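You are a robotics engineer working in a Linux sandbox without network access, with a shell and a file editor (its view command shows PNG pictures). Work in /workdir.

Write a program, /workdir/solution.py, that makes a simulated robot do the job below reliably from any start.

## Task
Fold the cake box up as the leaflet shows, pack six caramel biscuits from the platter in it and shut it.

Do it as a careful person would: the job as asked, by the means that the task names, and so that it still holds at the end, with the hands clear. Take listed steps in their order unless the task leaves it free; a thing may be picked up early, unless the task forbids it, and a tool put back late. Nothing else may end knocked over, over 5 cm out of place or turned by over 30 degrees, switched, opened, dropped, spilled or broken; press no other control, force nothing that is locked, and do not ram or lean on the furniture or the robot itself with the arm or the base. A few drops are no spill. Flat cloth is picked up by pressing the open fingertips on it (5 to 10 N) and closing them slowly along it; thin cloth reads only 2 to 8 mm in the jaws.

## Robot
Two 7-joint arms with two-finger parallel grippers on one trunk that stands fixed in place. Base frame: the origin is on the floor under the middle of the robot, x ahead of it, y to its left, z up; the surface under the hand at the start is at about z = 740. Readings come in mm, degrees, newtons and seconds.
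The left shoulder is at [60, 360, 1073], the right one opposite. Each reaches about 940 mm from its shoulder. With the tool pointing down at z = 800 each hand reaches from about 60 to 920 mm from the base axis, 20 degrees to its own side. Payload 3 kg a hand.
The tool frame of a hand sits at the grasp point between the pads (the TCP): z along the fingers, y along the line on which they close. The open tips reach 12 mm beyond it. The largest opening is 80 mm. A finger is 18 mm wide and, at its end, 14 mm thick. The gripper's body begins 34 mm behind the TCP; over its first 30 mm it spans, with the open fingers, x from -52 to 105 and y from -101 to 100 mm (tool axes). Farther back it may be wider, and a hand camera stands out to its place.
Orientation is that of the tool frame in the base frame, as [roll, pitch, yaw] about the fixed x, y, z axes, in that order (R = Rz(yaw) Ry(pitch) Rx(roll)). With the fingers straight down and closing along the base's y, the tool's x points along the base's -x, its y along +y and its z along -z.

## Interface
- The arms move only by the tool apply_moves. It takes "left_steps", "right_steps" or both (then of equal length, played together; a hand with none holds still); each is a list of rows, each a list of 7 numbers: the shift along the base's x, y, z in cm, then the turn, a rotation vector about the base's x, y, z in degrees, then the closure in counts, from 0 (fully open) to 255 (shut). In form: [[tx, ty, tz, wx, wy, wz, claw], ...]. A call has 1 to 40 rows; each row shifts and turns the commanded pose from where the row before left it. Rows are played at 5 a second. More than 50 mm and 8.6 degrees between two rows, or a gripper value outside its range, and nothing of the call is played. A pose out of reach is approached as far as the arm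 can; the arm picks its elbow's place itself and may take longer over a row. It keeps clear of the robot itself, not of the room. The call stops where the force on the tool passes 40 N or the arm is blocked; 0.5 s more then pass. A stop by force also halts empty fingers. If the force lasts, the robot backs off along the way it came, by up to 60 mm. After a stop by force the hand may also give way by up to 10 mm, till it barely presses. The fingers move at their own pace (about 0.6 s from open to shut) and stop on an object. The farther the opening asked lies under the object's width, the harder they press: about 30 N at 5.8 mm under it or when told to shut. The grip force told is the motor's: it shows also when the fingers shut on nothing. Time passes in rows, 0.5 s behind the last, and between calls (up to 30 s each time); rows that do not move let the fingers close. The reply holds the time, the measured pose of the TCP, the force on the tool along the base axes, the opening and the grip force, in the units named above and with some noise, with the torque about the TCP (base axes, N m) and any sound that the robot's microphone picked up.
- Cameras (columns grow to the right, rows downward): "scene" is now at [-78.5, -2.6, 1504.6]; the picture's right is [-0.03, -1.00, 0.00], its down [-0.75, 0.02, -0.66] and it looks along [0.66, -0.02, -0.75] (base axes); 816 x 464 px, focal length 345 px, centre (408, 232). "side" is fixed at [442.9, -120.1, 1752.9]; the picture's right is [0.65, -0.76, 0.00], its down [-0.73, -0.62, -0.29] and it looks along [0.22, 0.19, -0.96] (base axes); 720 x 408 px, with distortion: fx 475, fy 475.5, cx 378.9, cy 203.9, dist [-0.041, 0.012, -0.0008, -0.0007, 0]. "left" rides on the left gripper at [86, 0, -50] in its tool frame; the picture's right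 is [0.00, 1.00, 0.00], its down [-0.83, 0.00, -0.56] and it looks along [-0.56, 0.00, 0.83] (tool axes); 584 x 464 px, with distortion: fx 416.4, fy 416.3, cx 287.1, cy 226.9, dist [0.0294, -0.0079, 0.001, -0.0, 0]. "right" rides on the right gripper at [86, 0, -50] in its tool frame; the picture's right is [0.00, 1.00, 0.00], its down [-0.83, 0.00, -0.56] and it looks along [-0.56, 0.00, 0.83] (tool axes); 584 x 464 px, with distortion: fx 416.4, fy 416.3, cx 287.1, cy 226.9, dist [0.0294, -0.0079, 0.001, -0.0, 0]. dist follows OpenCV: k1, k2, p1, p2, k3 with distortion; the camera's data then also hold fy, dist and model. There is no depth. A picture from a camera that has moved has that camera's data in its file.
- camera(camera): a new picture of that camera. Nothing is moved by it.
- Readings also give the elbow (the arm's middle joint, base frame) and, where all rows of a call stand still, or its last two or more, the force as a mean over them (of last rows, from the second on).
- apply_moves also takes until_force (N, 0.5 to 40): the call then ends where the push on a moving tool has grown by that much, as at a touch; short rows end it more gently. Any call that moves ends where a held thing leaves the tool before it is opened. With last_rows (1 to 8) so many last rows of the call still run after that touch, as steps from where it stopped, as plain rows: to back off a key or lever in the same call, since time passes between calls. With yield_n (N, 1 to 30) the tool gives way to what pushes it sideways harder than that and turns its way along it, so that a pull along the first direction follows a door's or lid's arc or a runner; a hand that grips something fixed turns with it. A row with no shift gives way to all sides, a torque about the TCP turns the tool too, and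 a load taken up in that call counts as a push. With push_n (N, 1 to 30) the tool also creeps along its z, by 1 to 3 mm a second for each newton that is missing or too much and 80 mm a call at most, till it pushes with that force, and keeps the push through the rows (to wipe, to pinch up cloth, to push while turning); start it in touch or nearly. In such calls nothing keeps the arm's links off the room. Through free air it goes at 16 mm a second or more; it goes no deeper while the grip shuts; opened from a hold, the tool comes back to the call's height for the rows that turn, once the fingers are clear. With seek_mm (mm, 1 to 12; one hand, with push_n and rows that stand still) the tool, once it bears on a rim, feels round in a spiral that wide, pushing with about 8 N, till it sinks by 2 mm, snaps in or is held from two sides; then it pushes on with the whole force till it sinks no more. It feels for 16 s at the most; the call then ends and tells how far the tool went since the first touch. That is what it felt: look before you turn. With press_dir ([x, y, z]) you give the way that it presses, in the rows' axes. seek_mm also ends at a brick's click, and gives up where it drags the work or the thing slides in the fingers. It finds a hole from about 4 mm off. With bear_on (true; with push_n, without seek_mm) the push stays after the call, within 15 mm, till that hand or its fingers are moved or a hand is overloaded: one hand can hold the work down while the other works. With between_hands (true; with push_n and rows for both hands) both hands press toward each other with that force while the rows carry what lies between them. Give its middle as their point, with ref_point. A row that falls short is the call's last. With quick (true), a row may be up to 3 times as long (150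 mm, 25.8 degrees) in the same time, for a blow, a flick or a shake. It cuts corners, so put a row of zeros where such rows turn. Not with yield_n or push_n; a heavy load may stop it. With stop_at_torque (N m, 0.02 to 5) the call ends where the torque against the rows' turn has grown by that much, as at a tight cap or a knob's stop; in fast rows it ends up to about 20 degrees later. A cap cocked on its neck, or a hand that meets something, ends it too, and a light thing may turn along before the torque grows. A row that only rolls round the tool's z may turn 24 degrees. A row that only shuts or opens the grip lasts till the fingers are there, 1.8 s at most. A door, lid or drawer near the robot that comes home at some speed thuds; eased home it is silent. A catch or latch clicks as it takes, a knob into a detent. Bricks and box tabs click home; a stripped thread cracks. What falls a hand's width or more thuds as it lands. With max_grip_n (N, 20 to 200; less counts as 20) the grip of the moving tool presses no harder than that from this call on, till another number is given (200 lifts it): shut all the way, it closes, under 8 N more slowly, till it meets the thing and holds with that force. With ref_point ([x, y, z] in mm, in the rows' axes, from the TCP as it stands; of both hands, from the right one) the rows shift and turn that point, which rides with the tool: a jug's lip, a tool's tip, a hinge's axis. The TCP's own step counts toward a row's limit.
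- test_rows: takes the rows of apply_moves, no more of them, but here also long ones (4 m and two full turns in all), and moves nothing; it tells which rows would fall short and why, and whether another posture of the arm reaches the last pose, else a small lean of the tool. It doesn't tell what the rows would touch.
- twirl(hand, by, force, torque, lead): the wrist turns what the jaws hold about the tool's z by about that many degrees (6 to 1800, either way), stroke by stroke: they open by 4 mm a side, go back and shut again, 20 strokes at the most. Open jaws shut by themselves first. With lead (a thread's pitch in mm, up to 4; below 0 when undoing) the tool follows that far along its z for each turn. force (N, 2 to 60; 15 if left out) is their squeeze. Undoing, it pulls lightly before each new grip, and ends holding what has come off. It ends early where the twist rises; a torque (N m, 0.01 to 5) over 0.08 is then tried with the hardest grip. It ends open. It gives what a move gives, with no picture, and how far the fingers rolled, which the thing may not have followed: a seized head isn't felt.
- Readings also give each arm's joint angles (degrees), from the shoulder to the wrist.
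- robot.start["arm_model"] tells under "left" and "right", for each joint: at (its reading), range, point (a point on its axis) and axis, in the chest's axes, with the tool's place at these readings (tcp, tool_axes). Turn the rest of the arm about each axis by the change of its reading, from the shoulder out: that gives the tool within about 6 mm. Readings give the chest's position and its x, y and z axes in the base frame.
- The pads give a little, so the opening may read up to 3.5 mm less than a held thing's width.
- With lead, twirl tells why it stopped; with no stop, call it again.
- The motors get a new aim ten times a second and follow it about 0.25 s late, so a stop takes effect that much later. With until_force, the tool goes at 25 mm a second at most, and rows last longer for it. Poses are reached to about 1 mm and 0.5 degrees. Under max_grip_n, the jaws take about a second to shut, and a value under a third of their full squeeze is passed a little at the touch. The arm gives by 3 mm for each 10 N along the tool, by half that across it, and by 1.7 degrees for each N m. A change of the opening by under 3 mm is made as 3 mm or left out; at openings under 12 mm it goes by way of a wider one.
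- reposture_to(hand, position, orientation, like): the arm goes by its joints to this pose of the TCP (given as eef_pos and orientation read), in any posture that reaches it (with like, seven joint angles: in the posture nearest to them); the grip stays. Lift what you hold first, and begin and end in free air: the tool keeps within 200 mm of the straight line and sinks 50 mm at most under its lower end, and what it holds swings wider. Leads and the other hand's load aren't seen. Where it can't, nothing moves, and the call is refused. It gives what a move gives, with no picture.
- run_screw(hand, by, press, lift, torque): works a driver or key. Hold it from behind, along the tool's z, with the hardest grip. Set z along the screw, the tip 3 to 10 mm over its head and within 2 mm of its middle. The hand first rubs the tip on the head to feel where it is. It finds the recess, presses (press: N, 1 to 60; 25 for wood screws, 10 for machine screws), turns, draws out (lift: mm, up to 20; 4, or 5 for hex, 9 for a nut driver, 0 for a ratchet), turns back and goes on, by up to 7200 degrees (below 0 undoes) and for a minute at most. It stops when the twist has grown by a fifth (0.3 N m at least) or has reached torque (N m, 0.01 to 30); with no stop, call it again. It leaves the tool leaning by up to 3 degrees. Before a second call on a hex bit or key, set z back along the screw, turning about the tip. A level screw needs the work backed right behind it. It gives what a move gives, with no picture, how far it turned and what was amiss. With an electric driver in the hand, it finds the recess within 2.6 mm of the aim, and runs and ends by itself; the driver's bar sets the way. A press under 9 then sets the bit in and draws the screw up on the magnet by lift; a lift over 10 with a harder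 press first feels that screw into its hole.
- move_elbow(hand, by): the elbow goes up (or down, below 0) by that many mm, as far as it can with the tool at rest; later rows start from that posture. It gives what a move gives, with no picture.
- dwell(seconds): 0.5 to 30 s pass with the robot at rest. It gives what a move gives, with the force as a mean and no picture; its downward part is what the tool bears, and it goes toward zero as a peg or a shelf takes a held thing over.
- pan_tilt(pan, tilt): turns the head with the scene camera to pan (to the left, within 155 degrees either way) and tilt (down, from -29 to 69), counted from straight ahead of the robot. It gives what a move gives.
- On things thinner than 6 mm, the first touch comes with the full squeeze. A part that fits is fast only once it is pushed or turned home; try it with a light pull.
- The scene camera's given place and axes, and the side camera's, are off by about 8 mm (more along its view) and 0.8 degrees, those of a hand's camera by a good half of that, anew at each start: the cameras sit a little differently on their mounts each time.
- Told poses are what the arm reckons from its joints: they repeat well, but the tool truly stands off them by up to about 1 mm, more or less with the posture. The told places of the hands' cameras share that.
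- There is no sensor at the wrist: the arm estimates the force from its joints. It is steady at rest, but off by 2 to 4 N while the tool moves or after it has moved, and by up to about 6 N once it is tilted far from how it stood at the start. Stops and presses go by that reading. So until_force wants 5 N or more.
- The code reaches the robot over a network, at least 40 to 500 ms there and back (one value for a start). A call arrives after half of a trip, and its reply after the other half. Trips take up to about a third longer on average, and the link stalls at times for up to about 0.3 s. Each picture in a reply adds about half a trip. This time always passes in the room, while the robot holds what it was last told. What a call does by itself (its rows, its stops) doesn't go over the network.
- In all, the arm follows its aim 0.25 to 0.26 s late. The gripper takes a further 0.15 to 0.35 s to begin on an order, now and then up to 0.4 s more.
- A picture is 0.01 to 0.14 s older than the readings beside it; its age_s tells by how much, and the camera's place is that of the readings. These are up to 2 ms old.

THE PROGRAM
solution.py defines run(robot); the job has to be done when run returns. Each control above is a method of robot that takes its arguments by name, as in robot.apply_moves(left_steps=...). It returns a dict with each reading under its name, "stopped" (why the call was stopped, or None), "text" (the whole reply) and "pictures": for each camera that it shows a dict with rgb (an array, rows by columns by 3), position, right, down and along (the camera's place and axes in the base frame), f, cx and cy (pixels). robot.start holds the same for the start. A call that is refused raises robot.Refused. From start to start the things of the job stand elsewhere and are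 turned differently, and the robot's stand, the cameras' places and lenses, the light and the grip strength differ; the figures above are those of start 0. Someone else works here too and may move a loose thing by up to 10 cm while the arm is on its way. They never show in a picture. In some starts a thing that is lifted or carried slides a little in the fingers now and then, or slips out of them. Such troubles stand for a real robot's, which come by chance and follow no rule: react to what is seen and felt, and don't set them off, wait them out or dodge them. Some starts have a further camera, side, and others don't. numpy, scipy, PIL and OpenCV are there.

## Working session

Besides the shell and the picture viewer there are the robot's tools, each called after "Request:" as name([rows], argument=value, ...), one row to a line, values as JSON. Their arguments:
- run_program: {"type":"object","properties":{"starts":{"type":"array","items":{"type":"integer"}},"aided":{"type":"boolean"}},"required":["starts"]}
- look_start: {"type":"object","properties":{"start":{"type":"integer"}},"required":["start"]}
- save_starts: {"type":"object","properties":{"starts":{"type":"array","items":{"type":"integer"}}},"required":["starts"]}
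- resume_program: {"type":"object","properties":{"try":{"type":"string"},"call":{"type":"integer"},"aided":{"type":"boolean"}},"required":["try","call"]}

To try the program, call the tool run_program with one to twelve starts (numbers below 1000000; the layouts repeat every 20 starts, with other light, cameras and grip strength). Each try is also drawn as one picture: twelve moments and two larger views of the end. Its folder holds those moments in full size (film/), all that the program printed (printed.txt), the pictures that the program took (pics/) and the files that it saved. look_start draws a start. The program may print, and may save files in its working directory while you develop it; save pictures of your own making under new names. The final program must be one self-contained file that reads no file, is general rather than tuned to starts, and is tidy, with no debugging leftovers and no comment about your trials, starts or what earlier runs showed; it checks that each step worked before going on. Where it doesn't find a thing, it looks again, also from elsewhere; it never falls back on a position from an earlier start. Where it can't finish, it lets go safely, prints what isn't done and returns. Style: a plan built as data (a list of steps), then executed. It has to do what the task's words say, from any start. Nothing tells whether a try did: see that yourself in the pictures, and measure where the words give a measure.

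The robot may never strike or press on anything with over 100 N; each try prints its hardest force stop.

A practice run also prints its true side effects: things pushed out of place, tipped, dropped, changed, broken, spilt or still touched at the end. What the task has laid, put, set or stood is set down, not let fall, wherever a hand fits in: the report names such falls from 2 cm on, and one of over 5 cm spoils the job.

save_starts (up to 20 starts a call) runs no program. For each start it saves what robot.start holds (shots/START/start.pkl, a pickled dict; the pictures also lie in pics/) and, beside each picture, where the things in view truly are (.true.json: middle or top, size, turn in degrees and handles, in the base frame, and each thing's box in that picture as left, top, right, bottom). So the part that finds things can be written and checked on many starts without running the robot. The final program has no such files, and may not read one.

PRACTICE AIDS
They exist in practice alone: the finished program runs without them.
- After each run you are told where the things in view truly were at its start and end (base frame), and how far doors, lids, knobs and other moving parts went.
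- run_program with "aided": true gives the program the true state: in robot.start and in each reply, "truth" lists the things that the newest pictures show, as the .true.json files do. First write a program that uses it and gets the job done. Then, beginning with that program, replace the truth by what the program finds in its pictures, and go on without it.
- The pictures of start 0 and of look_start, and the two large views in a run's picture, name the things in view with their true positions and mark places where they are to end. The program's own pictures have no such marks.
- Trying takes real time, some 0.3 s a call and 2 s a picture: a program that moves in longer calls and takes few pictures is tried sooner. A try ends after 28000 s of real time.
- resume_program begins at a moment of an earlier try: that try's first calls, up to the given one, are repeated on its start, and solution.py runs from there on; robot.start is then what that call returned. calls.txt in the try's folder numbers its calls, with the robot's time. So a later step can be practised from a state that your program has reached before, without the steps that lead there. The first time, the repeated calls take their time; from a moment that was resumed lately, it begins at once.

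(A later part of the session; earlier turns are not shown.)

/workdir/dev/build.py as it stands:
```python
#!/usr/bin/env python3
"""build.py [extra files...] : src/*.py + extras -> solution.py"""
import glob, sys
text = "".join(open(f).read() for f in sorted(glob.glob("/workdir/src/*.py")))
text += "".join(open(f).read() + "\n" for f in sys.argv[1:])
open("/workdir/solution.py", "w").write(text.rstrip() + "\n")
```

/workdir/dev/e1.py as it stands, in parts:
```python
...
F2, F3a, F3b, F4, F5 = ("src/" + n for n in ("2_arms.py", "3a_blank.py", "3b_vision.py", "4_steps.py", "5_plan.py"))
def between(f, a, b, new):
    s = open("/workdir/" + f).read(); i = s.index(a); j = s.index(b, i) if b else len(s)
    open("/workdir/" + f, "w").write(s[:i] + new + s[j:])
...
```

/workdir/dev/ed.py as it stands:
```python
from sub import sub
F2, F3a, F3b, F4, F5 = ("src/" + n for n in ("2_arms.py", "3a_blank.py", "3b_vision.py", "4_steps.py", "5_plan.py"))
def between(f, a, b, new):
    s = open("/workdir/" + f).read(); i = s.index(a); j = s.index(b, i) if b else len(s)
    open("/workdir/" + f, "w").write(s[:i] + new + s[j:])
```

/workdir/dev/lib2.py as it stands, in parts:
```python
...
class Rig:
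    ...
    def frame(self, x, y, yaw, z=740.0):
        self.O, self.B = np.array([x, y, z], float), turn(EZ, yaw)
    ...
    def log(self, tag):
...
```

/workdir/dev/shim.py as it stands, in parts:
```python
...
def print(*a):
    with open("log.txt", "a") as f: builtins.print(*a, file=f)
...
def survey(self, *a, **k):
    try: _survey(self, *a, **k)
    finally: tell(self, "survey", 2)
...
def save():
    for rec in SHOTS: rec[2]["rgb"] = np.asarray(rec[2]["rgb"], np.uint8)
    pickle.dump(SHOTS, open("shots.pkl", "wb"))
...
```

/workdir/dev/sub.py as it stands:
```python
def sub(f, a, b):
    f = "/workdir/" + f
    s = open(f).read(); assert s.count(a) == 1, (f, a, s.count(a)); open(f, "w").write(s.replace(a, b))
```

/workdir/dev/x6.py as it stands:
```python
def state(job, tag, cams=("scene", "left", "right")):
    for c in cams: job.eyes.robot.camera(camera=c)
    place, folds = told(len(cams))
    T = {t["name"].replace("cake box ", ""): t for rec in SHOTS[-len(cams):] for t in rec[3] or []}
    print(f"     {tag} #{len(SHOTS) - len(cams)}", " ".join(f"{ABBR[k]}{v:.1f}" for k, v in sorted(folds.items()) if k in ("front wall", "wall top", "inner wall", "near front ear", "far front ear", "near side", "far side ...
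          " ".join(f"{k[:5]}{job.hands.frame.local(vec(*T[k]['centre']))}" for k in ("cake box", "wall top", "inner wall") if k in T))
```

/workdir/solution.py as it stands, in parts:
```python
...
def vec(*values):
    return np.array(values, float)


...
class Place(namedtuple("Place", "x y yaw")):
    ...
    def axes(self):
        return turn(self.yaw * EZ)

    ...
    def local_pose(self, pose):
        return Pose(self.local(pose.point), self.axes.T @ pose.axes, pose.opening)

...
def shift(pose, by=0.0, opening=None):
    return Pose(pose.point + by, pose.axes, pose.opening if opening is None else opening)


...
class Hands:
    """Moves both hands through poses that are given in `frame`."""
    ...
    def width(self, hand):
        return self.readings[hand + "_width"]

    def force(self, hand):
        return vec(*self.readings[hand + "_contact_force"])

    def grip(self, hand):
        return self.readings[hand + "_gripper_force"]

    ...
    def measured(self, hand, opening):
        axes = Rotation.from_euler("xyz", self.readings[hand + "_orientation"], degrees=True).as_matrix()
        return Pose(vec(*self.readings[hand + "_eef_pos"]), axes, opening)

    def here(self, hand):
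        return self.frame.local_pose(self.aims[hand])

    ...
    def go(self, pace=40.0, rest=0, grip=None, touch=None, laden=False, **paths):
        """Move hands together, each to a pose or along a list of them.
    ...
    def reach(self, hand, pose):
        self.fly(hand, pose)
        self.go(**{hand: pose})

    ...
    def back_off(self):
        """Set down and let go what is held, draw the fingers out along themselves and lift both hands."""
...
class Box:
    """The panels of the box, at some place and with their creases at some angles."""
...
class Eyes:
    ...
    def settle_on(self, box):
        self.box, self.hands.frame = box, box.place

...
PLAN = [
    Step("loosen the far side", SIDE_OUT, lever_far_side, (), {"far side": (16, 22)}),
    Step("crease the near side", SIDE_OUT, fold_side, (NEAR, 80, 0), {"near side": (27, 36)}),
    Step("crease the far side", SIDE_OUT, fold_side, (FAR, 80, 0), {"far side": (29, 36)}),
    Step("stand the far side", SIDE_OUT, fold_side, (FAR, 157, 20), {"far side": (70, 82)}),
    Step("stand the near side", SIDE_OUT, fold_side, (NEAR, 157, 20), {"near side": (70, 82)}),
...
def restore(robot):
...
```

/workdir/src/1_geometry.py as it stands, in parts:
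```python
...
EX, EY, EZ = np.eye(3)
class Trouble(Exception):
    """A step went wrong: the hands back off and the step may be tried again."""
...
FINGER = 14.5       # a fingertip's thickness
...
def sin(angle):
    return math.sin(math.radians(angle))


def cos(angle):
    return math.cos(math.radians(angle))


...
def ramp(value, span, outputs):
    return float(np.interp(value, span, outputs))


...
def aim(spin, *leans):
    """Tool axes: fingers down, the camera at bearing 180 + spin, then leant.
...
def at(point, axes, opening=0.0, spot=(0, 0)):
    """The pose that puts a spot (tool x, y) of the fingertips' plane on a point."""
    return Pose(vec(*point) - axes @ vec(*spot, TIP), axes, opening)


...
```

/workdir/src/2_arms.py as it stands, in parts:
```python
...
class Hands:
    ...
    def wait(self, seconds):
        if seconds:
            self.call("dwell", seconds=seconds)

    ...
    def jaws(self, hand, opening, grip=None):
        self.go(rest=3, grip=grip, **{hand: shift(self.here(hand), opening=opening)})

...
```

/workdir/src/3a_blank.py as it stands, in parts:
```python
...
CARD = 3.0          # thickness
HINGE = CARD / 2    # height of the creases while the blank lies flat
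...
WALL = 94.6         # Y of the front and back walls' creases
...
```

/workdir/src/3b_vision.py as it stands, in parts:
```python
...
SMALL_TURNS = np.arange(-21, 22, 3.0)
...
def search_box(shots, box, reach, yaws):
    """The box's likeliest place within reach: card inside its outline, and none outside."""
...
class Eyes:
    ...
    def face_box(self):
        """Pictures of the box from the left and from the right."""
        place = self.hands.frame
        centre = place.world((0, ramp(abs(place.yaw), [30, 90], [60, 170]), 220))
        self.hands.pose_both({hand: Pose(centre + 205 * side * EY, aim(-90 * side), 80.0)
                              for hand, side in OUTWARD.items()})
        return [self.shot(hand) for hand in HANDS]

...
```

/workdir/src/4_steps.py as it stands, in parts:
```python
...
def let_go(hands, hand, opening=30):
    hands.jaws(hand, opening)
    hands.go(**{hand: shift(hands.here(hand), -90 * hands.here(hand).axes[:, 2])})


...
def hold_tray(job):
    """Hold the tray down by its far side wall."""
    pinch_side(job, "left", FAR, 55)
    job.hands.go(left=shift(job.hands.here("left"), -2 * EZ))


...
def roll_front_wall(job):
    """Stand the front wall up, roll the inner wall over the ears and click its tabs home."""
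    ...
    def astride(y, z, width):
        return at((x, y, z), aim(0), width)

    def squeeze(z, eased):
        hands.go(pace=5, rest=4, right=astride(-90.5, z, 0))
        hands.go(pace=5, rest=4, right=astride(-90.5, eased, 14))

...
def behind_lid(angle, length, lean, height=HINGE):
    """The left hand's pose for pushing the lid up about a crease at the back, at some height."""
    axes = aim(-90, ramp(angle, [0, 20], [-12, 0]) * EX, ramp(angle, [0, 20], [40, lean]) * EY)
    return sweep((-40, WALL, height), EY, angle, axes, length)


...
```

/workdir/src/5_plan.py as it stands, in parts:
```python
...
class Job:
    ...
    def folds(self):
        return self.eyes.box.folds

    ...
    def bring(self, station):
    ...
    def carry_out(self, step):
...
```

```bash
cd /workdir; sed -E 's/ +/ /g' runs/077*/log.txt | cut -c1-200 | tail -22
```

```text
[ -9.3 -90.5 17.5] [ 0.1 3. -0.7] 16.0 [89.3 57. 19.2] [-0.1 -1.9 5.3]
 start #1 ffe89.6 fs90.1 FW88.9 iw94.1 nfe89.6 wt75.7 cake [-0.4 -1.9 2. ] wall [ 0.6 -93.9 51. ] inner[ 0.5 -85.9 29. ]
 [855] apply R[ -9. -90. 9.] F[-2. -4. 16.] w16.4 
 down #4 ffe89.6 fs90.2 FW89.2 iw96.6 nfe89.8 wt74.1 cake [ 0.6 -1.9 1. ] wall [ 0.6 -93.9 52. ] inner[ 0.5 -85.9 29. ]
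 [859] apply R[ -9. -92. 8.] F[-3. -6. 15.] w9.0 
 squeezed #7 ffe89.6 fs90.4 FW90.0 iw107.2 nfe89.6 wt73.0 cake [0.6 0.1 1. ] wall [ 0.6 -91.9 52. ] inner[ 0.5 -88.9 28. ]
 [863] apply R[-10. -91. 8.] F[ 1. -0. 1.] w14.1 
 eased #10 ffe89.6 fs90.4 FW89.5 iw99.9 nfe89.6 wt79.2 cake [0.6 0.1 1. ] wall [ 0.6 -91.9 51. ] inner[ 0.5 -87.9 28. ]
 [868] apply R[ -9. -90. 7.] F[-3. -4. 15.] w14.1 ['heard: click, click']
 down #13 ffe90.1 fs90.4 FW90.5 iw93.1 nfe90.7 wt86.0 cake [0.6 0.1 1. ] wall [ 0.6 -90.9 51. ] inner[ 0.5 -87.9 27. ]
 [872] apply R[ -9. -91. 6.] F[-3. -6. 16.] w9.1 
 squeezed #16 ffe89.6 fs90.4 FW89.9 iw91.2 nfe89.6 wt89.4 cake [0.6 0.1 1. ] wall [ 0.6 -90.9 51. ] inner[ 0.5 -87.9 26. ]
 [876] apply R[-10. -91. 7.] F[ 1. -1. -2.] w14.3 
 eased #19 ffe89.6 fs90.4 FW89.4 iw90.0 nfe89.6 wt89.2 cake [0.6 0.1 1. ] wall [ 0.6 -90.9 51. ] inner[ 0.5 -87.9 26. ]
```

```bash
cd /workdir; sed -n '318,336p' runs/074_start137/calls.txt | tr '\n' ';'; echo; sed -n '317,335p' runs/074_start120/calls.txt | tr '\n' ';'; echo; grep -h -A3 "^== lock" runs/06[12]*/log.txt | grep -E "click|survey" | sed -E 's/ +/ /g; s/ns[0-9]+.*//' | cut -c1-120 | head -40
```

```text
318 630.8 s reposture_to;319 632.7 s apply_moves;320 632.8 s camera;321 634.4 s apply_moves;322 636.9 s apply_moves;323 637.8 s apply_moves;324 640.1 s reposture_to;325 642.0 s apply_moves;326 643.4 s apply_moves;327 646.5 s apply_moves;328 650.1 s apply_moves;329 653.0 s apply_moves;330 654.9 s apply_moves;331 656.5 s apply_moves;332 658.8 s apply_moves;333 660.0 s apply_moves;334 661.6 s apply_moves;335 664.3 s apply_moves;336 666.1 s apply_moves;
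317 684.6 s reposture_to;318 686.8 s apply_moves;319 687.1 s camera;320 689.0 s apply_moves;321 691.0 s apply_moves;322 692.0 s apply_moves;323 694.5 s reposture_to;324 696.5 s apply_moves;325 698.1 s apply_moves;326 701.3 s apply_moves;327 705.2 s apply_moves;328 708.2 s apply_moves;329 710.2 s apply_moves;330 712.0 s apply_moves;331 714.4 s apply_moves;332 715.7 s apply_moves;333 717.6 s apply_moves;334 720.4 s apply_moves;335 722.2 s apply_moves;
 [754] apply R[-10. -91. 13.] F[-1. 1. 3.] w9.0 ['heard: click, click']
 survey [774] #63 [463.3 239.7 -2.1] err[-1. 0. 0.] 1.00 FW89 wt80 iw99 
 [656] apply R[ -9. -92. 13.] F[ 1. -2. 4.] w9.2 ['heard: click, click']
 survey [674] #67 [461.9 237.8 0.4] err[0. 1. 0.] 0.98 FW89 wt80 iw99 
 [623] apply R[ -9. -90. 14.] F[0. 0. 4.] w9.2 ['heard: click, click']
 survey [641] #59 [461.7 240.6 -2.7] err[ 0. 0. -1.] 0.99 FW89 wt80 iw99 
 [705] apply R[ -9. -91. 12.] F[-2. 1. 3.] w9.2 ['heard: click, click']
 survey [724] #67 [466.8 238.2 0.7] err[0. 0. 0.] 0.99 FW90 wt80 iw99 
 [745] apply R[-10. -92. 13.] F[-0. -4. 8.] w9.1 ['heard: click, click']
 survey [765] #67 [465.4 235.9 1. ] err[-1. 1. 0.] 0.99 FW89 wt80 iw99 
 [669] apply R[-10. -91. 14.] F[0. 1. 5.] w9.4 ['heard: click, click']
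 survey [688] #63 [461.6 238.8 -0.9] err[ 0. -1. 0.] 1.00 FW89 wt80 iw99 
 [792] apply R[-11. -87. 13.] F[-2. -2. 1.] w30.1 ['heard: click, click']
 survey [825] #63 [462. 235. 1.6] err[-1. 1. 0.] 0.98 FW90 wt80/76 iw99/102 
 [773] apply R[ -9. -91. 13.] F[ 0. -1. 4.] w9.3 ['heard: click, click']
 survey [795] #63 [462.5 238.2 -0.7] err[-1. -1. -1.] 0.97 FW89 wt80 iw99 
 [732] apply R[-10. -92. 13.] F[-0. -1. 3.] w9.1 ['heard: click, click']
 survey [752] #63 [463.5 237.6 0.5] err[-1. 1. 0.] 0.96 FW90 wt80 iw99 
 [690] apply R[ -9. -92. 13.] F[-0. -1. 3.] w9.1 ['heard: click, click']
 survey [711] #59 [466.5 238.7 0.2] err[0. 0. 0.] 0.96 FW90 wt80 iw99 
 survey [707] #75 [463.7 236.5 0.2] err[0. 0. 0.] 1.00 FW31 
 [754] apply R[ -9. -85. 12.] F[-1. -0. 0.] w30.0 ['heard: click, click']
 survey [781] #78 [462.4 235.8 0.5] err[-1. 0. 0.] 0.99 FW89 wt80/76 iw99/103 
 [690] apply R[-10. -90. 12.] F[-1. -5. 1.] w10.9 ['heard: click, click']
 survey [718] #59 [461.9 239.2 -0.6] err[-1. 1. -1.] 0.99 FW90 wt80/74 iw99/104 
 [669] apply R[ -9. -92. 13.] F[0. 1. 5.] w9.1 ['heard: click, click']
 survey [687] #67 [462.8 236.4 1.9] err[0. 0. 0.] 0.99 FW91 wt80 iw99 
 [642] apply R[-10. -92. 13.] F[1. 1. 3.] w9.2 ['heard: click, click']
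 survey [660] #63 [462.8 237.5 0. ] err[-1. 1. 0.] 0.99 FW90 wt80 iw99 
 [749] apply R[ -9. -91. 13.] F[-0. -2. 4.] w9.1 ['heard: click, click']
 survey [770] #63 [461.1 239.1 -0.2] err[-1. 0. 0.] 1.00 FW90 wt80 iw99 
lock the front wall: the tabs did not click
 survey [732] #67 [460.3 235. 0.9] err[-2. -1. 0.] 0.83 FW103/90 wt0/75 iw0/104 
 [697] apply R[-10. -87. 13.] F[-1. 1. 2.] w30.0 ['heard: click, click']
 survey [727] #63 [465. 238.6 0.6] err[0. 2. 1.] 1.00 FW90 wt80/75 iw99/104 
```

```bash
cd /workdir; for s in 137 120 125 126; do echo $s; grep -E "heard|^== lock|^== crease the back|^== tuck|^== press" runs/074_start$s/log.txt | sed -E 's/ +/ /g' | cut -c1-140; done; grep -E "heard" runs/06[12]_start116/log.txt | cut -c1-140; cat runs/074_start137/printed.txt | head -20
```

```text
137
== lock the front wall (real 399 s)
== crease the back wall (real 447 s)
== tuck the lid in (real 750 s)
== press the lid home (real 818 s)
120
== lock the front wall (real 426 s)
== crease the back wall (real 474 s)
== tuck the lid in (real 803 s)
== press the lid home (real 884 s)
125
== lock the front wall (real 413 s)
== crease the back wall (real 474 s)
== tuck the lid in (real 865 s)
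== press the lid home (real 936 s)
126
== lock the front wall (real 387 s)
 [667] apply R[-10. -90. 7.] F[-5. -6. 19.] w15.1 ['heard: click, click']
== crease the back wall (real 432 s)
== tuck the lid in (real 760 s)
== press the lid home (real 830 s)
```

```bash
cd /workdir/dev; cp ed.py e1.py; cat >> e1.py <<'EOF'
between(F4, "    def squeeze(z, eased):", "    hold_tray(job)\n    hands.reach(\"right\", shift(rising", "")
between(F4, "    squeeze(15, 18)\n", "    hands.go(pace=5, rest=2, right=astride(-90.5, 12, 30))", '''    hands.go(pace=5, rest=6, right=astride(-89, 15, 14))
    for z in (1, -1, -3):       # this low, the palm bears on the wall while a finger leads the tabs to their slots
        hands.go(pace=4, right=astride(-89, z, 14))
        hands.go(pace=1, rest=2, right=astride(-96, z, 14))
        hands.go(pace=4, right=astride(-89, 12, 14))
        if hands.clicks >= 2:
            break
''')
EOF
python3 e1.py; cd ..; cat > dev/x5.py <<'EOF'
def run(robot):
  try:
    job = restore(robot); hands, eyes = job.hands, job.eyes
    eyes.settle_on(Box(vec(*eyes.box.place) + ERR, eyes.box.folds))
    step = [s for s in PLAN if s.label == "lock the front wall"][0]
    inner = Hands.call
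    def call(self, control, **arguments):
        try: inner(self, control, **arguments)
        finally:
            p = self.here("right").point
            if control == "apply_moves" and "right_steps" in arguments and p[2] < 35 and p[1] > -110:
                r = self.readings; q = self.frame.local_pose(self.measured("right", 0))
                tag = f"{(q.point + 12 * q.axes[:, 2])[1:]} F{(self.force('right') @ self.frame.axes).round()} w{self.width('right'):.1f} g{self.grip('right'):.0f} L{(self.force('left') @ self.frame.axes).round()}"
                state(job, tag, ("scene",)) if LOOK else print("    ", tag)
    Hands.call = call
    try: roll_front_wall(job)
    except Trouble as t: print("TROUBLE", t); hands.back_off()
    Hands.call = inner
    eyes.survey(step.usual, step.least)
  except Exception: print(traceback.format_exc())
  finally: save()
LOOK = True
ERR = (0, 0, 0)
EOF
cat > dev/X <<'EOF'
#!/bin/bash
# X start "ERR" : build the front wall experiment
cd /workdir; sed -i "s/^ERR = .*/ERR = ($2)/" dev/x5.py; python3 dev/build.py dev/shim.py dev/x0_$1.py dev/x6.py dev/x5.py; python3 -m py_compile solution.py
EOF
cat > dev/LL <<'EOF'
#!/bin/bash
d=$(ls -d /workdir/runs/[0-9]* | tail -1); echo $d; sed -E 's/ +/ /g; s/ cake \[.*//; s/ (ffe|fs|nfe|ns)[0-9.]+//g' $d/log.txt | cut -c1-${1:-170}
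EOF
chmod +x dev/X dev/LL; dev/X 136 "0, 0, 0"; sed -n '/^    hold_tray(job)/,/^def behind_lid/p' src/4_steps.py | tail -22
```

```text
    def astride(y, z, width):
        return at((x, y, z), aim(0), width)

    hold_tray(job)
    hands.reach("right", shift(rising(job.folds["front wall"] - 5), -15 * EY))
    hands.go(rest=2, right=[rising(angle) for angle in np.linspace(job.folds["front wall"] - 5, 90, 10)])
    hands.go(rest=2, right=[rolling(angle) for angle in np.linspace(0, 90, 13)])
    hands.clicks = 0
    hands.go(pace=5, rest=2, right=[astride(-83.5, 30, opening), astride(-85, 15, opening)])
    hands.go(pace=5, rest=6, right=astride(-89, 15, 14))
    for z in (1, -1, -3):       # this low, the palm bears on the wall while a finger leads the tabs to their slots
        hands.go(pace=4, right=astride(-89, z, 14))
        hands.go(pace=1, rest=2, right=astride(-96, z, 14))
        hands.go(pace=4, right=astride(-89, 12, 14))
        if hands.clicks >= 2:
            break
    hands.go(pace=5, rest=2, right=astride(-90.5, 12, 30))
    hands.go(right=[astride(-90.5, 62, 30), astride(-150, 102, 30)])
    let_go(hands, "left")


def behind_lid(angle, length, lean, height=HINGE):
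```

Request:
resume_program(try="074_start136", call=353, aided=true)

```text
start 136: the program ran to its end; ended at 899 s after 47 calls; force stops 0; side effects: none; picture: runs/078_start136/film.png
truly, at the start (base frame, mm): cake box middle [558.0, 196.0, 741.0], turned 19.0 degrees; caramel biscuit middle [629.0, -134.0, 758.0], turned 167.0 degrees; cake box inside top [557.0, 198.0, 743.0], turned 19.0 degrees; caramel biscuit middle [555.0, -54.0, 758.0], turned -73.0 degrees; caramel biscuit middle [707.0, -139.0, 758.0], turned 87.0 degrees; caramel biscuit middle [551.0, -130.0, 758.0], turned -113.0 degrees; caramel biscuit middle [633.0, -58.0, 758.0], turned -153.0 degrees; caramel biscuit middle [711.0, -63.0, 758.0], turned 127.0 degrees; cake box right side middle [665.0, 234.0, 741.0], turned to 0.0 degrees (shut 90.0, open 0.0); cake box right back ear middle [626.0, 346.0, 741.0], turned to 0.0 degrees (shut 90.0, open 0.0); cake box back wall middle [518.0, 309.0, 741.0], turned to -0.0 degrees (shut 90.0, open 0.0); cake box right front ear middle [705.0, 120.0, 741.0], turned to -0.0 degrees (shut 90.0, open 0.0); cake box front wall middle [597.0, 83.0, 741.0], turned to -0.0 degrees (shut 90.0, open 0.0); cake box wall top middle [606.0, 57.0, 741.0], turned to -0.0 degrees (shut 90.0, open 0.0); cake box left side middle [450.0, 158.0, 741.0], turned to 0.0 degrees (shut 90.0, open 0.0); cake box inner wall middle [615.0, 31.0, 741.0], turned to 0.0 degrees (shut 90.0, open 0.0)
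truly, at the end (base frame, mm): cake box middle [464.0, 238.0, 741.0], turned 0.0 degrees; caramel biscuit middle [629.0, -134.0, 758.0], turned 167.0 degrees; cake box inside top [464.0, 239.0, 743.0], turned 0.0 degrees; caramel biscuit middle [555.0, -54.0, 758.0], turned -73.0 degrees; caramel biscuit middle [707.0, -139.0, 758.0], turned 87.0 degrees; caramel biscuit middle [551.0, -130.0, 758.0], turned -113.0 degrees; caramel biscuit middle [633.0, -58.0, 758.0], turned -153.0 degrees; caramel biscuit middle [711.0, -63.0, 758.0], turned 127.0 degrees; cake box inner wall middle [463.0, 138.0, 793.0], turned to 58.6 degrees (shut 90.0, open 0.0); cake box wall top middle [463.0, 114.0, 783.0], turned to 53.5 degrees (shut 90.0, open 0.0); cake box front wall middle [463.0, 128.0, 761.0], turned to 51.8 degrees (shut 90.0, open 0.0); cake box right front ear middle [527.0, 145.0, 770.0], turned to 88.9 degrees (shut 90.0, open 0.0); cake box left front ear middle [400.0, 146.0, 769.0], turned to 87.8 degrees (shut 90.0, open 0.0); cake box lid middle [466.0, 471.0, 742.0], turned to -1.6 degrees (shut 90.0, open 0.0); cake box lid flap middle [467.0, 580.0, 742.0], turned to 0.2 degrees (shut 90.0, open 0.0); cake box left lid wing middle [362.0, 475.0, 742.0], turned to 0.1 degrees (shut 90.0, open 0.0)
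truly, parts that move: cake box right side turns from 90 (shut) to 0 (open) degrees: 0 at the start, 0 to 90.2 on the way, 82.1 at the end; cake box right back ear turns from 90 (shut) to 0 (open) degrees: 0 at the start, 0 to 86.4 on the way, 86.3 at the end; cake box back wall turns from 90 (shut) to 0 (open) degrees: -0 at the start, -0 to 1.8 on the way, 1.4 at the end; cake box right front ear turns from 90 (shut) to 0 (open) degrees: -0 at the start, -0 to 92.8 on the way, 88.9 at the end; cake box front wall turns from 90 (shut) to 0 (open) degrees: -0 at the start, -0 to 90.6 on the way, 51.8 at the end; cake box wall top turns from 90 (shut) to 0 (open) degrees: -0 at the start, -0 to 97.3 on the way, 53.5 at the end; cake box left side turns from 90 (shut) to 0 (open) degrees: 0 at the start, 0 to 83.3 on the way, 83.2 at the end; cake box inner wall turns from 90 (shut) to 0 (open) degrees: 0 at the start, 0 to 100.1 on the way, 58.6 at the end
```

```bash
cd /workdir; dev/LL
```

```text
/workdir/runs/078_start136
 [-83.6 16.3] F[1. 2. 4.] w35.8 g1 L[0. 1. 5.] #2 FW90.4 iw52.8 wt97.3
 [-87.5 16.2] F[-1. 3. 4.] w19.0 g19 L[ 1. -1. 4.] #3 FW89.0 iw79.8 wt84.5
 [852] apply R[-10. -87. 16.] F[-9. -8. 32.] w18.6 
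 [-87. 16.] F[-9. -8. 32.] w18.6 g19 L[ 2. -0. 3.] #4 FW90.4 iw84.9 wt79.8
 [-88.1 15.8] F[-3. 9. 26.] w17.6 g16 L[ 1. -0. 3.] #5 FW88.7 iw85.9 wt80.9
 [-88.1 15.8] F[-1. 1. 8.] w17.4 g15 L[1. 0. 5.] #6 FW89.4 iw88.7 wt78.5
 [-87.7 12.1] F[-4. -6. 27.] w17.5 g16 L[2. 0. 3.] #7 FW90.1 iw93.3 wt75.1
 [-88.9 11.2] F[ 1. 11. 20.] w16.2 g11 L[ 1. -0. 4.] #8 FW89.0 iw94.6 wt75.5
 [-89.6 11.9] F[ 1. 2. -0.] w15.7 g10 L[-0. -0. 6.] #9 FW89.1 iw97.4 wt73.8
 [-88.7 7.9] F[-4. -6. 22.] w15.4 g9 L[0. 1. 4.] #10 FW89.2 iw99.5 wt72.7
 [-89.2 7.8] F[ 0. 10. 18.] w15.3 g8 L[-1. -1. 4.] #11 FW89.1 iw99.5 wt72.8
 [-89.4 10.7] F[ 1. 2. -4.] w15.3 g8 L[-2. -2. 7.] #12 FW89.2 iw100.1 wt72.4
 [-90.6 12.1] F[-1. 2. -3.] w30.2 g1 L[-0. -2. 5.] #13 FW88.4 iw91.5 wt71.9
 survey [897] #14 [462.9 237.8 -0.8] err[-1. 0. -1.] 0.92 FW52 wt86/54 iw93/59 nbe88/89 fbe89 
```

```bash
cd /workdir/dev; cp ed.py e1.py; cat >> e1.py <<'EOF'
between(F4, "    hands.go(pace=5, rest=6, right=astride(-89, 15, 14))\n", "    hands.go(pace=5, rest=2, right=astride(-90.5, 12, 30))", '''    for z in (1, -1, -3, -3):
        hands.go(pace=5, right=astride(-90.5, 12, 0))
        for _ in range(6):
            hands.wait(2)
            if hands.width("right") < 10:
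                break
        hands.jaws("right", 14)
        hands.go(pace=4, rest=3, right=astride(-91.5, z, 14))   # this low, the palm bears on the wall
        hands.go(pace=5, right=astride(-90.5, 12, 14))
        if hands.clicks >= 2:
            break
''')
EOF
python3 e1.py; cd ..; sed -i 's/if control == "apply_moves" and "right_steps" in arguments and p\[2\] < 35/if (control == "dwell" or "right_steps" in arguments) and p[2] < 35/' dev/x5.py; dev/X 136 "0, 0, 0"
```

```text
(no output)
```

Request:
resume_program(try="074_start136", call=353, aided=true)

```text
start 136: the program ran to its end; ended at 902 s after 49 calls; force stops 0; side effects: none; picture: runs/079_start136/film.png
truly, at the start (base frame, mm): cake box middle [558.0, 196.0, 741.0], turned 19.0 degrees; caramel biscuit middle [629.0, -134.0, 758.0], turned 167.0 degrees; cake box inside top [557.0, 198.0, 743.0], turned 19.0 degrees; caramel biscuit middle [555.0, -54.0, 758.0], turned -73.0 degrees; caramel biscuit middle [707.0, -139.0, 758.0], turned 87.0 degrees; caramel biscuit middle [551.0, -130.0, 758.0], turned -113.0 degrees; caramel biscuit middle [633.0, -58.0, 758.0], turned -153.0 degrees; caramel biscuit middle [711.0, -63.0, 758.0], turned 127.0 degrees; cake box right side middle [665.0, 234.0, 741.0], turned to 0.0 degrees (shut 90.0, open 0.0); cake box right back ear middle [626.0, 346.0, 741.0], turned to 0.0 degrees (shut 90.0, open 0.0); cake box back wall middle [518.0, 309.0, 741.0], turned to -0.0 degrees (shut 90.0, open 0.0); cake box right front ear middle [705.0, 120.0, 741.0], turned to -0.0 degrees (shut 90.0, open 0.0); cake box front wall middle [597.0, 83.0, 741.0], turned to -0.0 degrees (shut 90.0, open 0.0); cake box wall top middle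 [606.0, 57.0, 741.0], turned to -0.0 degrees (shut 90.0, open 0.0); cake box left side middle [450.0, 158.0, 741.0], turned to 0.0 degrees (shut 90.0, open 0.0); cake box inner wall middle [615.0, 31.0, 741.0], turned to 0.0 degrees (shut 90.0, open 0.0)
truly, at the end (base frame, mm): cake box middle [463.0, 238.0, 741.0], turned 0.0 degrees; caramel biscuit middle [629.0, -134.0, 758.0], turned 167.0 degrees; cake box inside top [463.0, 240.0, 743.0], turned 0.0 degrees; caramel biscuit middle [555.0, -54.0, 758.0], turned -73.0 degrees; caramel biscuit middle [707.0, -139.0, 758.0], turned 87.0 degrees; caramel biscuit middle [551.0, -130.0, 758.0], turned -113.0 degrees; caramel biscuit middle [633.0, -58.0, 758.0], turned -153.0 degrees; caramel biscuit middle [711.0, -63.0, 758.0], turned 127.0 degrees; cake box wall top middle [463.0, 147.0, 791.0], turned to 85.7 degrees (shut 90.0, open 0.0); cake box front wall middle [463.0, 143.0, 766.0], turned to 89.4 degrees (shut 90.0, open 0.0); cake box inner wall middle [463.0, 150.0, 767.0], turned to 93.4 degrees (shut 90.0, open 0.0); cake box right front ear middle [523.0, 146.0, 766.0], turned to 89.6 degrees (shut 90.0, open 0.0); cake box left front ear middle [402.0, 147.0, 767.0], turned to 89.6 degrees (shut 90.0, open 0.0); cake box lid middle [465.0, 471.0, 742.0], turned to -1.7 degrees (shut 90.0, open 0.0); cake box lid flap middle [465.0, 581.0, 742.0], turned to 0.2 degrees (shut 90.0, open 0.0); cake box right lid wing middle [569.0, 474.0, 743.0], turned to 1.0 degrees (shut 90.0, open 0.0)
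truly, parts that move: cake box right side turns from 90 (shut) to 0 (open) degrees: 0 at the start, 0 to 90.9 on the way, 90 at the end; cake box right back ear turns from 90 (shut) to 0 (open) degrees: 0 at the start, 0 to 86.4 on the way, 86.3 at the end; cake box back wall turns from 90 (shut) to 0 (open) degrees: -0 at the start, -0 to 1.5 on the way, 1.4 at the end; cake box right front ear turns from 90 (shut) to 0 (open) degrees: -0 at the start, -0 to 94.1 on the way, 89.6 at the end; cake box front wall turns from 90 (shut) to 0 (open) degrees: -0 at the start, -0 to 90.6 on the way, 89.4 at the end; cake box wall top turns from 90 (shut) to 0 (open) degrees: -0 at the start, -0 to 97.6 on the way, 85.7 at the end; cake box left side turns from 90 (shut) to 0 (open) degrees: 0 at the start, 0 to 83.3 on the way, 83.2 at the end; cake box inner wall turns from 90 (shut) to 0 (open) degrees: 0 at the start, 0 to 109.6 on the way, 93.4 at the end
```

```bash
cd /workdir; dev/LL
```

```text
/workdir/runs/079_start136
 [-83.6 15.5] F[0. 2. 5.] w35.8 g1 L[-0. 0. 5.] #2 FW90.5 iw53.2 wt97.6
 [-87.6 15.9] F[-4. 2. 10.] w16.9 g34 L[ 2. -0. 4.] #3 FW90.2 iw90.9 wt76.5
 [-88.5 15.8] F[-5. -0. 11.] w14.3 g34 L[ 2. -0. 3.] #4 FW90.3 iw109.6 wt70.5
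 [-90.8 15.5] F[-4. -3. 12.] w9.0 g34 L[3. 0. 3.] #5 FW90.3 iw109.3 wt70.9
 [-90.5 15.6] F[-1. 4. -0.] w14.4 g2 L[ 1. -1. 5.] #6 FW89.3 iw101.7 wt71.5
 [-89.5 8.1] F[-2. 1. 16.] w15.0 g3 L[ 2. -1. 4.] #7 FW89.3 iw101.3 wt71.8
 [-90.1 9.9] F[-0. 2. -2.] w14.8 g3 L[ 1. -2. 6.] #8 FW89.3 iw101.4 wt71.7
 [-90.6 10.2] F[-0. 1. -2.] w9.0 g34 L[2. 1. 6.] #9 FW89.9 iw108.2 wt71.9
 [-90.6 10.2] F[ 0. -0. -1.] w9.0 g34 L[2. 1. 5.] #10 FW89.9 iw108.3 wt71.9
 [-90.4 11. ] F[ 0. 1. -1.] w14.0 g0 L[2. 0. 5.] #11 FW89.7 iw104.6 wt74.2
 [875] apply R[-10. -89. 6.] F[-4. -0. 16.] w14.0 ['heard: click, click']
 [-88.8 6.4] F[-4. -0. 16.] w14.0 g0 L[2. 0. 4.] #12 FW90.5 iw93.8 wt85.3
 [-90.6 10.8] F[ 1. 0. -2.] w14.0 g0 L[ 2. -0. 4.] #13 FW89.4 iw93.4 wt85.7
 [-90.5 11. ] F[ 0. 0. -1.] w30.0 g0 L[1. 0. 5.] #14 FW89.4 iw93.4 wt85.7
 survey [900] #15 [462.9 238.5 -0.6] err[ 0. 1. -1.] 0.97 FW91 wt86 iw93/90 nbe88/90 fbe89 
```

```bash
cd /workdir/dev; cp ed.py e1.py; cat >> e1.py <<'EOF'
between(F4, "    hands.go(pace=5, rest=2, right=[astride(-83.5, 30, opening)", "    hands.go(pace=5, rest=2, right=astride(-90.5, 12, 30))", '''    hands.go(pace=5, rest=2, right=[astride(-83.5, 30, opening), astride(-85, 9, opening)])
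    for _ in range(4):
        hands.go(pace=5, right=astride(-90.5, 9, 0))
        for _ in range(10):
            if hands.width("right") > 10:
                hands.wait(1.5)
        hands.go(pace=3, right=astride(-95, 1, 0))
        hands.jaws("right", 13)
        hands.go(pace=2, rest=2, right=astride(-98, 0, 13))
        hands.go(pace=5, right=astride(-90.5, 9, 13))
        if hands.clicks >= 2:
            break
''')
EOF
python3 e1.py; cd ..; dev/X 136 "0, 0, 0"
```

```text
(no output)
```

Request:
resume_program(try="074_start136", call=353, aided=true)

```text
start 136: the program ran to its end; ended at 876 s after 30 calls; force stops 0; side effects: none; picture: runs/080_start136/film.png
truly, at the start (base frame, mm): cake box middle [558.0, 196.0, 741.0], turned 19.0 degrees; caramel biscuit middle [629.0, -134.0, 758.0], turned 167.0 degrees; cake box inside top [557.0, 198.0, 743.0], turned 19.0 degrees; caramel biscuit middle [555.0, -54.0, 758.0], turned -73.0 degrees; caramel biscuit middle [707.0, -139.0, 758.0], turned 87.0 degrees; caramel biscuit middle [551.0, -130.0, 758.0], turned -113.0 degrees; caramel biscuit middle [633.0, -58.0, 758.0], turned -153.0 degrees; caramel biscuit middle [711.0, -63.0, 758.0], turned 127.0 degrees; cake box right side middle [665.0, 234.0, 741.0], turned to 0.0 degrees (shut 90.0, open 0.0); cake box right back ear middle [626.0, 346.0, 741.0], turned to 0.0 degrees (shut 90.0, open 0.0); cake box back wall middle [518.0, 309.0, 741.0], turned to -0.0 degrees (shut 90.0, open 0.0); cake box right front ear middle [705.0, 120.0, 741.0], turned to -0.0 degrees (shut 90.0, open 0.0); cake box front wall middle [597.0, 83.0, 741.0], turned to -0.0 degrees (shut 90.0, open 0.0); cake box wall top middle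 [606.0, 57.0, 741.0], turned to -0.0 degrees (shut 90.0, open 0.0); cake box left side middle [450.0, 158.0, 741.0], turned to 0.0 degrees (shut 90.0, open 0.0); cake box inner wall middle [615.0, 31.0, 741.0], turned to 0.0 degrees (shut 90.0, open 0.0)
truly, at the end (base frame, mm): cake box middle [463.0, 237.0, 741.0], turned 0.0 degrees; caramel biscuit middle [629.0, -134.0, 758.0], turned 167.0 degrees; cake box inside top [463.0, 238.0, 743.0], turned 0.0 degrees; caramel biscuit middle [555.0, -54.0, 758.0], turned -73.0 degrees; caramel biscuit middle [707.0, -139.0, 758.0], turned 87.0 degrees; caramel biscuit middle [551.0, -130.0, 758.0], turned -113.0 degrees; caramel biscuit middle [633.0, -58.0, 758.0], turned -153.0 degrees; caramel biscuit middle [711.0, -63.0, 758.0], turned 127.0 degrees; cake box wall top middle [463.0, 145.0, 791.0], turned to 77.4 degrees (shut 90.0, open 0.0); cake box front wall middle [463.0, 142.0, 766.0], turned to 89.6 degrees (shut 90.0, open 0.0); cake box inner wall middle [463.0, 149.0, 768.0], turned to 101.6 degrees (shut 90.0, open 0.0); cake box right front ear middle [524.0, 145.0, 766.0], turned to 89.6 degrees (shut 90.0, open 0.0); cake box left front ear middle [402.0, 145.0, 767.0], turned to 89.6 degrees (shut 90.0, open 0.0); cake box lid middle [464.0, 470.0, 743.0], turned to -1.4 degrees (shut 90.0, open 0.0); cake box lid flap middle [464.0, 579.0, 744.0], turned to 0.2 degrees (shut 90.0, open 0.0); cake box right lid wing middle [568.0, 473.0, 743.0], turned to 1.0 degrees (shut 90.0, open 0.0)
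truly, parts that move: cake box right side turns from 90 (shut) to 0 (open) degrees: 0 at the start, 0 to 90.2 on the way, 89.7 at the end; cake box right back ear turns from 90 (shut) to 0 (open) degrees: 0 at the start, 0 to 86.4 on the way, 86.3 at the end; cake box back wall turns from 90 (shut) to 0 (open) degrees: -0 at the start, -0 to 1.6 on the way, 1.6 at the end; cake box right front ear turns from 90 (shut) to 0 (open) degrees: -0 at the start, -0 to 97.1 on the way, 89.6 at the end; cake box front wall turns from 90 (shut) to 0 (open) degrees: -0 at the start, -0 to 90.8 on the way, 89.6 at the end; cake box wall top turns from 90 (shut) to 0 (open) degrees: -0 at the start, -0 to 97.5 on the way, 77.4 at the end; cake box left side turns from 90 (shut) to 0 (open) degrees: 0 at the start, 0 to 88.6 on the way, 88.6 at the end; cake box inner wall turns from 90 (shut) to 0 (open) degrees: 0 at the start, 0 to 108.6 on the way, 101.6 at the end
```

```bash
cd /workdir; dev/LL
```

```text
/workdir/runs/080_start136
 [-83.1 10.7] F[1. 3. 2.] w35.8 g1 L[1. 1. 5.] #2 FW90.5 iw54.6 wt97.5
 [-90.6 12.3] F[-3. -2. 5.] w9.1 g34 L[3. 0. 3.] #3 FW90.0 iw108.3 wt71.9
 [-90.6 12.2] F[-4. 3. 18.] w9.0 g34 L[3. 2. 3.] #4 FW89.9 iw107.9 wt72.3
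 [-91.1 12.3] F[-1. 2. -1.] w13.0 g0 L[1. 1. 5.] #5 FW89.6 iw103.9 wt74.9
TROUBLE the right hand fell short by 12 mm
while backing off: the right hand fell short by 11 mm
 survey [875] #6 [462.6 237. -0.4] err[0. 0. 0.] 0.98 FW91 wt86/77 iw93/102/90 nbe88/90 fbe89 
```

```bash
cd /workdir/dev; cp ed.py e1.py; cat >> e1.py <<'EOF'
sub(F4, '''        hands.go(pace=3, right=astride(-95, 1, 0))
        hands.jaws("right", 13)
        hands.go(pace=2, rest=2, right=astride(-98, 0, 13))
''', '''        hands.go(pace=3, right=astride(-94, 3, 0))
        hands.go(pace=2, rest=2, right=[astride(-95, 2, 13), astride(-97, -1, 13)])
''')
EOF
python3 e1.py; cd ..; dev/X 136 "0, 0, 0"
```

```text
(no output)
```

Request:
resume_program(try="074_start136", call=353, aided=true)

```text
start 136: the program ran to its end; ended at 879 s after 35 calls; force stops 0; side effects: none; picture: runs/081_start136/film.png
truly, at the start (base frame, mm): cake box middle [558.0, 196.0, 741.0], turned 19.0 degrees; caramel biscuit middle [629.0, -134.0, 758.0], turned 167.0 degrees; cake box inside top [557.0, 198.0, 743.0], turned 19.0 degrees; caramel biscuit middle [555.0, -54.0, 758.0], turned -73.0 degrees; caramel biscuit middle [707.0, -139.0, 758.0], turned 87.0 degrees; caramel biscuit middle [551.0, -130.0, 758.0], turned -113.0 degrees; caramel biscuit middle [633.0, -58.0, 758.0], turned -153.0 degrees; caramel biscuit middle [711.0, -63.0, 758.0], turned 127.0 degrees; cake box right side middle [665.0, 234.0, 741.0], turned to 0.0 degrees (shut 90.0, open 0.0); cake box right back ear middle [626.0, 346.0, 741.0], turned to 0.0 degrees (shut 90.0, open 0.0); cake box back wall middle [518.0, 309.0, 741.0], turned to -0.0 degrees (shut 90.0, open 0.0); cake box right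 front ear middle [705.0, 120.0, 741.0], turned to -0.0 degrees (shut 90.0, open 0.0); cake box front wall middle [597.0, 83.0, 741.0], turned to -0.0 degrees (shut 90.0, open 0.0); cake box wall top middle [606.0, 57.0, 741.0], turned to -0.0 degrees (shut 90.0, open 0.0); cake box left side middle [450.0, 158.0, 741.0], turned to 0.0 degrees (shut 90.0, open 0.0); cake box inner wall middle [615.0, 31.0, 741.0], turned to 0.0 degrees (shut 90.0, open 0.0)
truly, at the end (base frame, mm): cake box middle [463.0, 238.0, 741.0], turned -1.0 degrees; caramel biscuit middle [629.0, -134.0, 758.0], turned 167.0 degrees; cake box inside top [463.0, 240.0, 743.0], turned -1.0 degrees; caramel biscuit middle [555.0, -54.0, 758.0], turned -73.0 degrees; caramel biscuit middle [707.0, -139.0, 758.0], turned 87.0 degrees; caramel biscuit middle [551.0, -130.0, 758.0], turned -113.0 degrees; caramel biscuit middle [633.0, -58.0, 758.0], turned -153.0 degrees; caramel biscuit middle [711.0, -63.0, 758.0], turned 127.0 degrees; cake box wall top middle [462.0, 147.0, 791.0], turned to 84.0 degrees (shut 90.0, open 0.0); cake box front wall middle [462.0, 144.0, 766.0], turned to 89.4 degrees (shut 90.0, open 0.0); cake box inner wall middle [462.0, 151.0, 767.0], turned to 95.1 degrees (shut 90.0, open 0.0); cake box right front ear middle [522.0, 146.0, 766.0], turned to 89.6 degrees (shut 90.0, open 0.0); cake box left front ear middle [401.0, 148.0, 767.0], turned to 89.6 degrees (shut 90.0, open 0.0); cake box lid middle [467.0, 472.0, 742.0], turned to -1.7 degrees (shut 90.0, open 0.0); cake box lid flap middle [468.0, 581.0, 742.0], turned to 0.2 degrees (shut 90.0, open 0.0); cake box left lid wing middle [363.0, 476.0, 742.0], turned to 0.1 degrees (shut 90.0, open 0.0)
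truly, parts that move: cake box right side turns from 90 (shut) to 0 (open) degrees: 0 at the start, 0 to 90 on the way, 89.8 at the end; cake box right back ear turns from 90 (shut) to 0 (open) degrees: 0 at the start, 0 to 86.4 on the way, 86.3 at the end; cake box back wall turns from 90 (shut) to 0 (open) degrees: -0 at the start, -0 to 1.4 on the way, 1.4 at the end; cake box right front ear turns from 90 (shut) to 0 (open) degrees: -0 at the start, -0 to 89.9 on the way, 89.6 at the end; cake box front wall turns from 90 (shut) to 0 (open) degrees: -0 at the start, -0 to 90.4 on the way, 89.4 at the end; cake box wall top turns from 90 (shut) to 0 (open) degrees: -0 at the start, -0 to 97.4 on the way, 84 at the end; cake box left side turns from 90 (shut) to 0 (open) degrees: 0 at the start, 0 to 83.3 on the way, 83.2 at the end; cake box inner wall turns from 90 (shut) to 0 (open) degrees: 0 at the start, 0 to 108.7 on the way, 95.1 at the end
```

```bash
cd /workdir; dev/LL
```

```text
/workdir/runs/081_start136
 [-83.2 10.7] F[1. 2. 4.] w35.8 g1 L[1. 1. 6.] #2 FW90.3 iw56.4 wt97.3
 [-90. 11.6] F[-2. 1. 4.] w9.0 g34 L[2. 2. 5.] #3 FW90.0 iw108.5 wt71.6
 [-90.1 11.6] F[-2. 6. 14.] w9.0 g34 L[2. 2. 5.] #4 FW89.9 iw108.4 wt71.8
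 [852] apply R[-10. -92. 7.] F[-3. 8. 14.] w13.2 ['heard: click, click']
 [-92. 6.6] F[-3. 8. 14.] w13.2 g0 L[2. 1. 4.] #5 FW89.5 iw95.9 wt84.3
 [-90.2 8.5] F[ 1. 1. -1.] w13.0 g0 L[1. 1. 5.] #6 FW89.4 iw95.1 wt84.0
 [-90.5 11.6] F[ 0. 1. -2.] w30.0 g0 L[1. 1. 5.] #7 FW89.4 iw95.1 wt84.0
 survey [877] #8 [462.7 238.9 -1.1] err[0. 1. 0.] 0.97 FW90 wt86 iw93/95/90 nbe88/90 fbe89 
```

```bash
cd /workdir/dev; cp ed.py e1.py; cat >> e1.py <<'EOF'
between(F4, "def roll_front_wall(job):", "def behind_lid(", '''def astride(y, z, opening):
    """The right hand's pose with one finger on each side of the front wall."""
    return at((-10, y, z), aim(0), opening)


def roll_front_wall(hands, first):
    """With the back of one finger, stand the front wall up and roll the inner wall over the ears."""
    outer_face = (0, 18 + FINGER)

    def rising(angle):
        axes = aim(0, -25 * EY)
        along, outside = vec(0, -cos(angle), sin(angle)), vec(0, -sin(angle), -cos(angle))
        edge = vec(-10, -WALL, HINGE) + 104 * along + CARD / 2 * outside
        return at(edge + 12 * (axes[:, 2] if angle < 65 else -along), axes, 36, outer_face)

    def rolling(angle):
        axes = aim(0, -ramp(angle, [20, 90], [25, 0]) * EY)
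        along, outside = vec(0, sin(angle), cos(angle)), vec(0, -cos(angle), sin(angle))
        point = vec(-10, -WALL, 50.3) + 43 * along + outside * (CARD / 2 + max(0, FINGER * (axes[:, 1] @ outside)))
        return at(point, axes, 36, outer_face)

    hands.reach("right", shift(rising(first), -15 * EY))
    hands.go(rest=2, right=[rising(angle) for angle in np.linspace(first, 90, 10)])
    hands.go(rest=2, right=[rolling(angle) for angle in np.linspace(0, 90, 13)])


def catch_front_wall(hands, first):
    """Stand up a rolled wall that has sprung back: one finger bears on it, the other reaches over it."""
    def rising(angle):
        point, opening = (-10, -WALL - CARD / 2 - 40 * cos(angle), 40 * sin(angle)), ramp(angle, [50, 90], [72, 36])
        return at(point, aim(0, -35 * EY), opening, (0, -opening / 2))

    hands.reach("right", shift(rising(first), -15 * EY))
    hands.go(rest=2, right=[rising(angle) for angle in np.linspace(first, 90, 10)])


def lock_front_wall(job):
    """Pinch the front wall and the inner wall together, and bear down on them till the tabs click home."""
    hands = job.hands
    hold_tray(job)
    (catch_front_wall if job.folds["wall top"] > 20 else roll_front_wall)(hands, job.folds["front wall"] - 5)
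    job.eyes.expect({"front wall": 51, "wall top": 52, "inner wall": 58})     # if it is let go unlocked
    hands.clicks = 0
    hands.go(pace=5, rest=2, right=[astride(-83.5, 30, 36), astride(-85, 9, 36)])
    for _ in range(4):
        hands.go(pace=5, rest=2, right=astride(-90.5, 9, 0))
        for _ in range(10):
            if hands.width("right") > 10:
                hands.wait(1.5)
        hands.go(pace=2, rest=2, right=[astride(-94, 3, 0), astride(-95, 2, 13), astride(-97, -2.5, 13)])
        hands.go(pace=5, right=astride(-90.5, 9, 13))
        if hands.clicks >= 2:
            break
    hands.go(pace=5, rest=2, right=astride(-90.5, 12, 30))
    hands.go(right=[astride(-90.5, 62, 30), astride(-150, 102, 30)])
    let_go(hands, "left")
    if hands.clicks < 2:
        raise Trouble("the tabs did not click")


''')
sub(F5, 'SIDE_OUT, roll_front_wall, ()', 'SIDE_OUT, lock_front_wall, ()')
sub(F3b, '''    def seek(self):
''', '''    def expect(self, folds):
        """Take some creases to be at new angles, till the next survey."""
        self.box = Box(self.box.place, {**self.box.folds, **folds})

    def seek(self):
''')
sub(F3b, '''    def survey(self, expected=(), watched=()):
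        """Measure the box anew. Some creases are expected at new angles; the watched ones may be at any."""
        shots = self.face_box()
        box = search_box(shots, Box(self.hands.frame, {**self.box.folds, **dict(expected)}), 120, SMALL_TURNS)
''', '''    def survey(self, expected=(), watched=()):
        """Measure the box anew. Some creases are expected at new angles; the watched ones may be at any."""
        shots = self.face_box()
        box = search_box(shots, Box(self.hands.frame, {**self.box.folds, **dict(expected)}), 120, SMALL_TURNS)
''')
EOF
python3 e1.py; cd ..; cat > dev/x5.py <<'EOF'
def run(robot):
  try:
    job = restore(robot); hands, eyes = job.hands, job.eyes
    eyes.settle_on(Box(vec(*eyes.box.place) + ERR, eyes.box.folds))
    step = [s for s in PLAN if s.label == "lock the front wall"][0]
    inner, go = Hands.call, Hands.go
    def call(self, control, **arguments):
        try: inner(self, control, **arguments)
        finally:
            p = self.here("right").point
            if (control == "dwell" or "right_steps" in arguments) and p[2] < 75 and p[1] > -140:
                r = self.readings; q = self.frame.local_pose(self.measured("right", 0))
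                tag = f"{(q.point + 12 * q.axes[:, 2])[1:]} F{(self.force('right') @ self.frame.axes).round()} w{self.width('right'):.1f} g{self.grip('right'):.0f}"
                state(job, tag, ("scene",)) if LOOK else print("    ", tag)
    def go2(self, *a, **k):
        r = k.get("right")
        if BREAK and isinstance(r, Pose) and r.opening == 0 and r.point[2] < 25:
            w = BREAK.pop(0)
            if w < 36: go(self, pace=5, rest=6, right=shift(r, opening=w))
            raise Trouble("TEST")
        go(self, *a, **k)
    Hands.call, Hands.go = call, go2
    job.bring = lambda station, bring=job.bring, n=[0]: (n.append(0), len(n) > 2 and bring(station))
    job.carry_out(step)
  except Exception: print(traceback.format_exc())
  finally: save()
LOOK = True
BREAK = [36, 16]
ERR = (0, 0, 0)
EOF
dev/X 136 "0, 0, 0"
```

```text
(no output)
```

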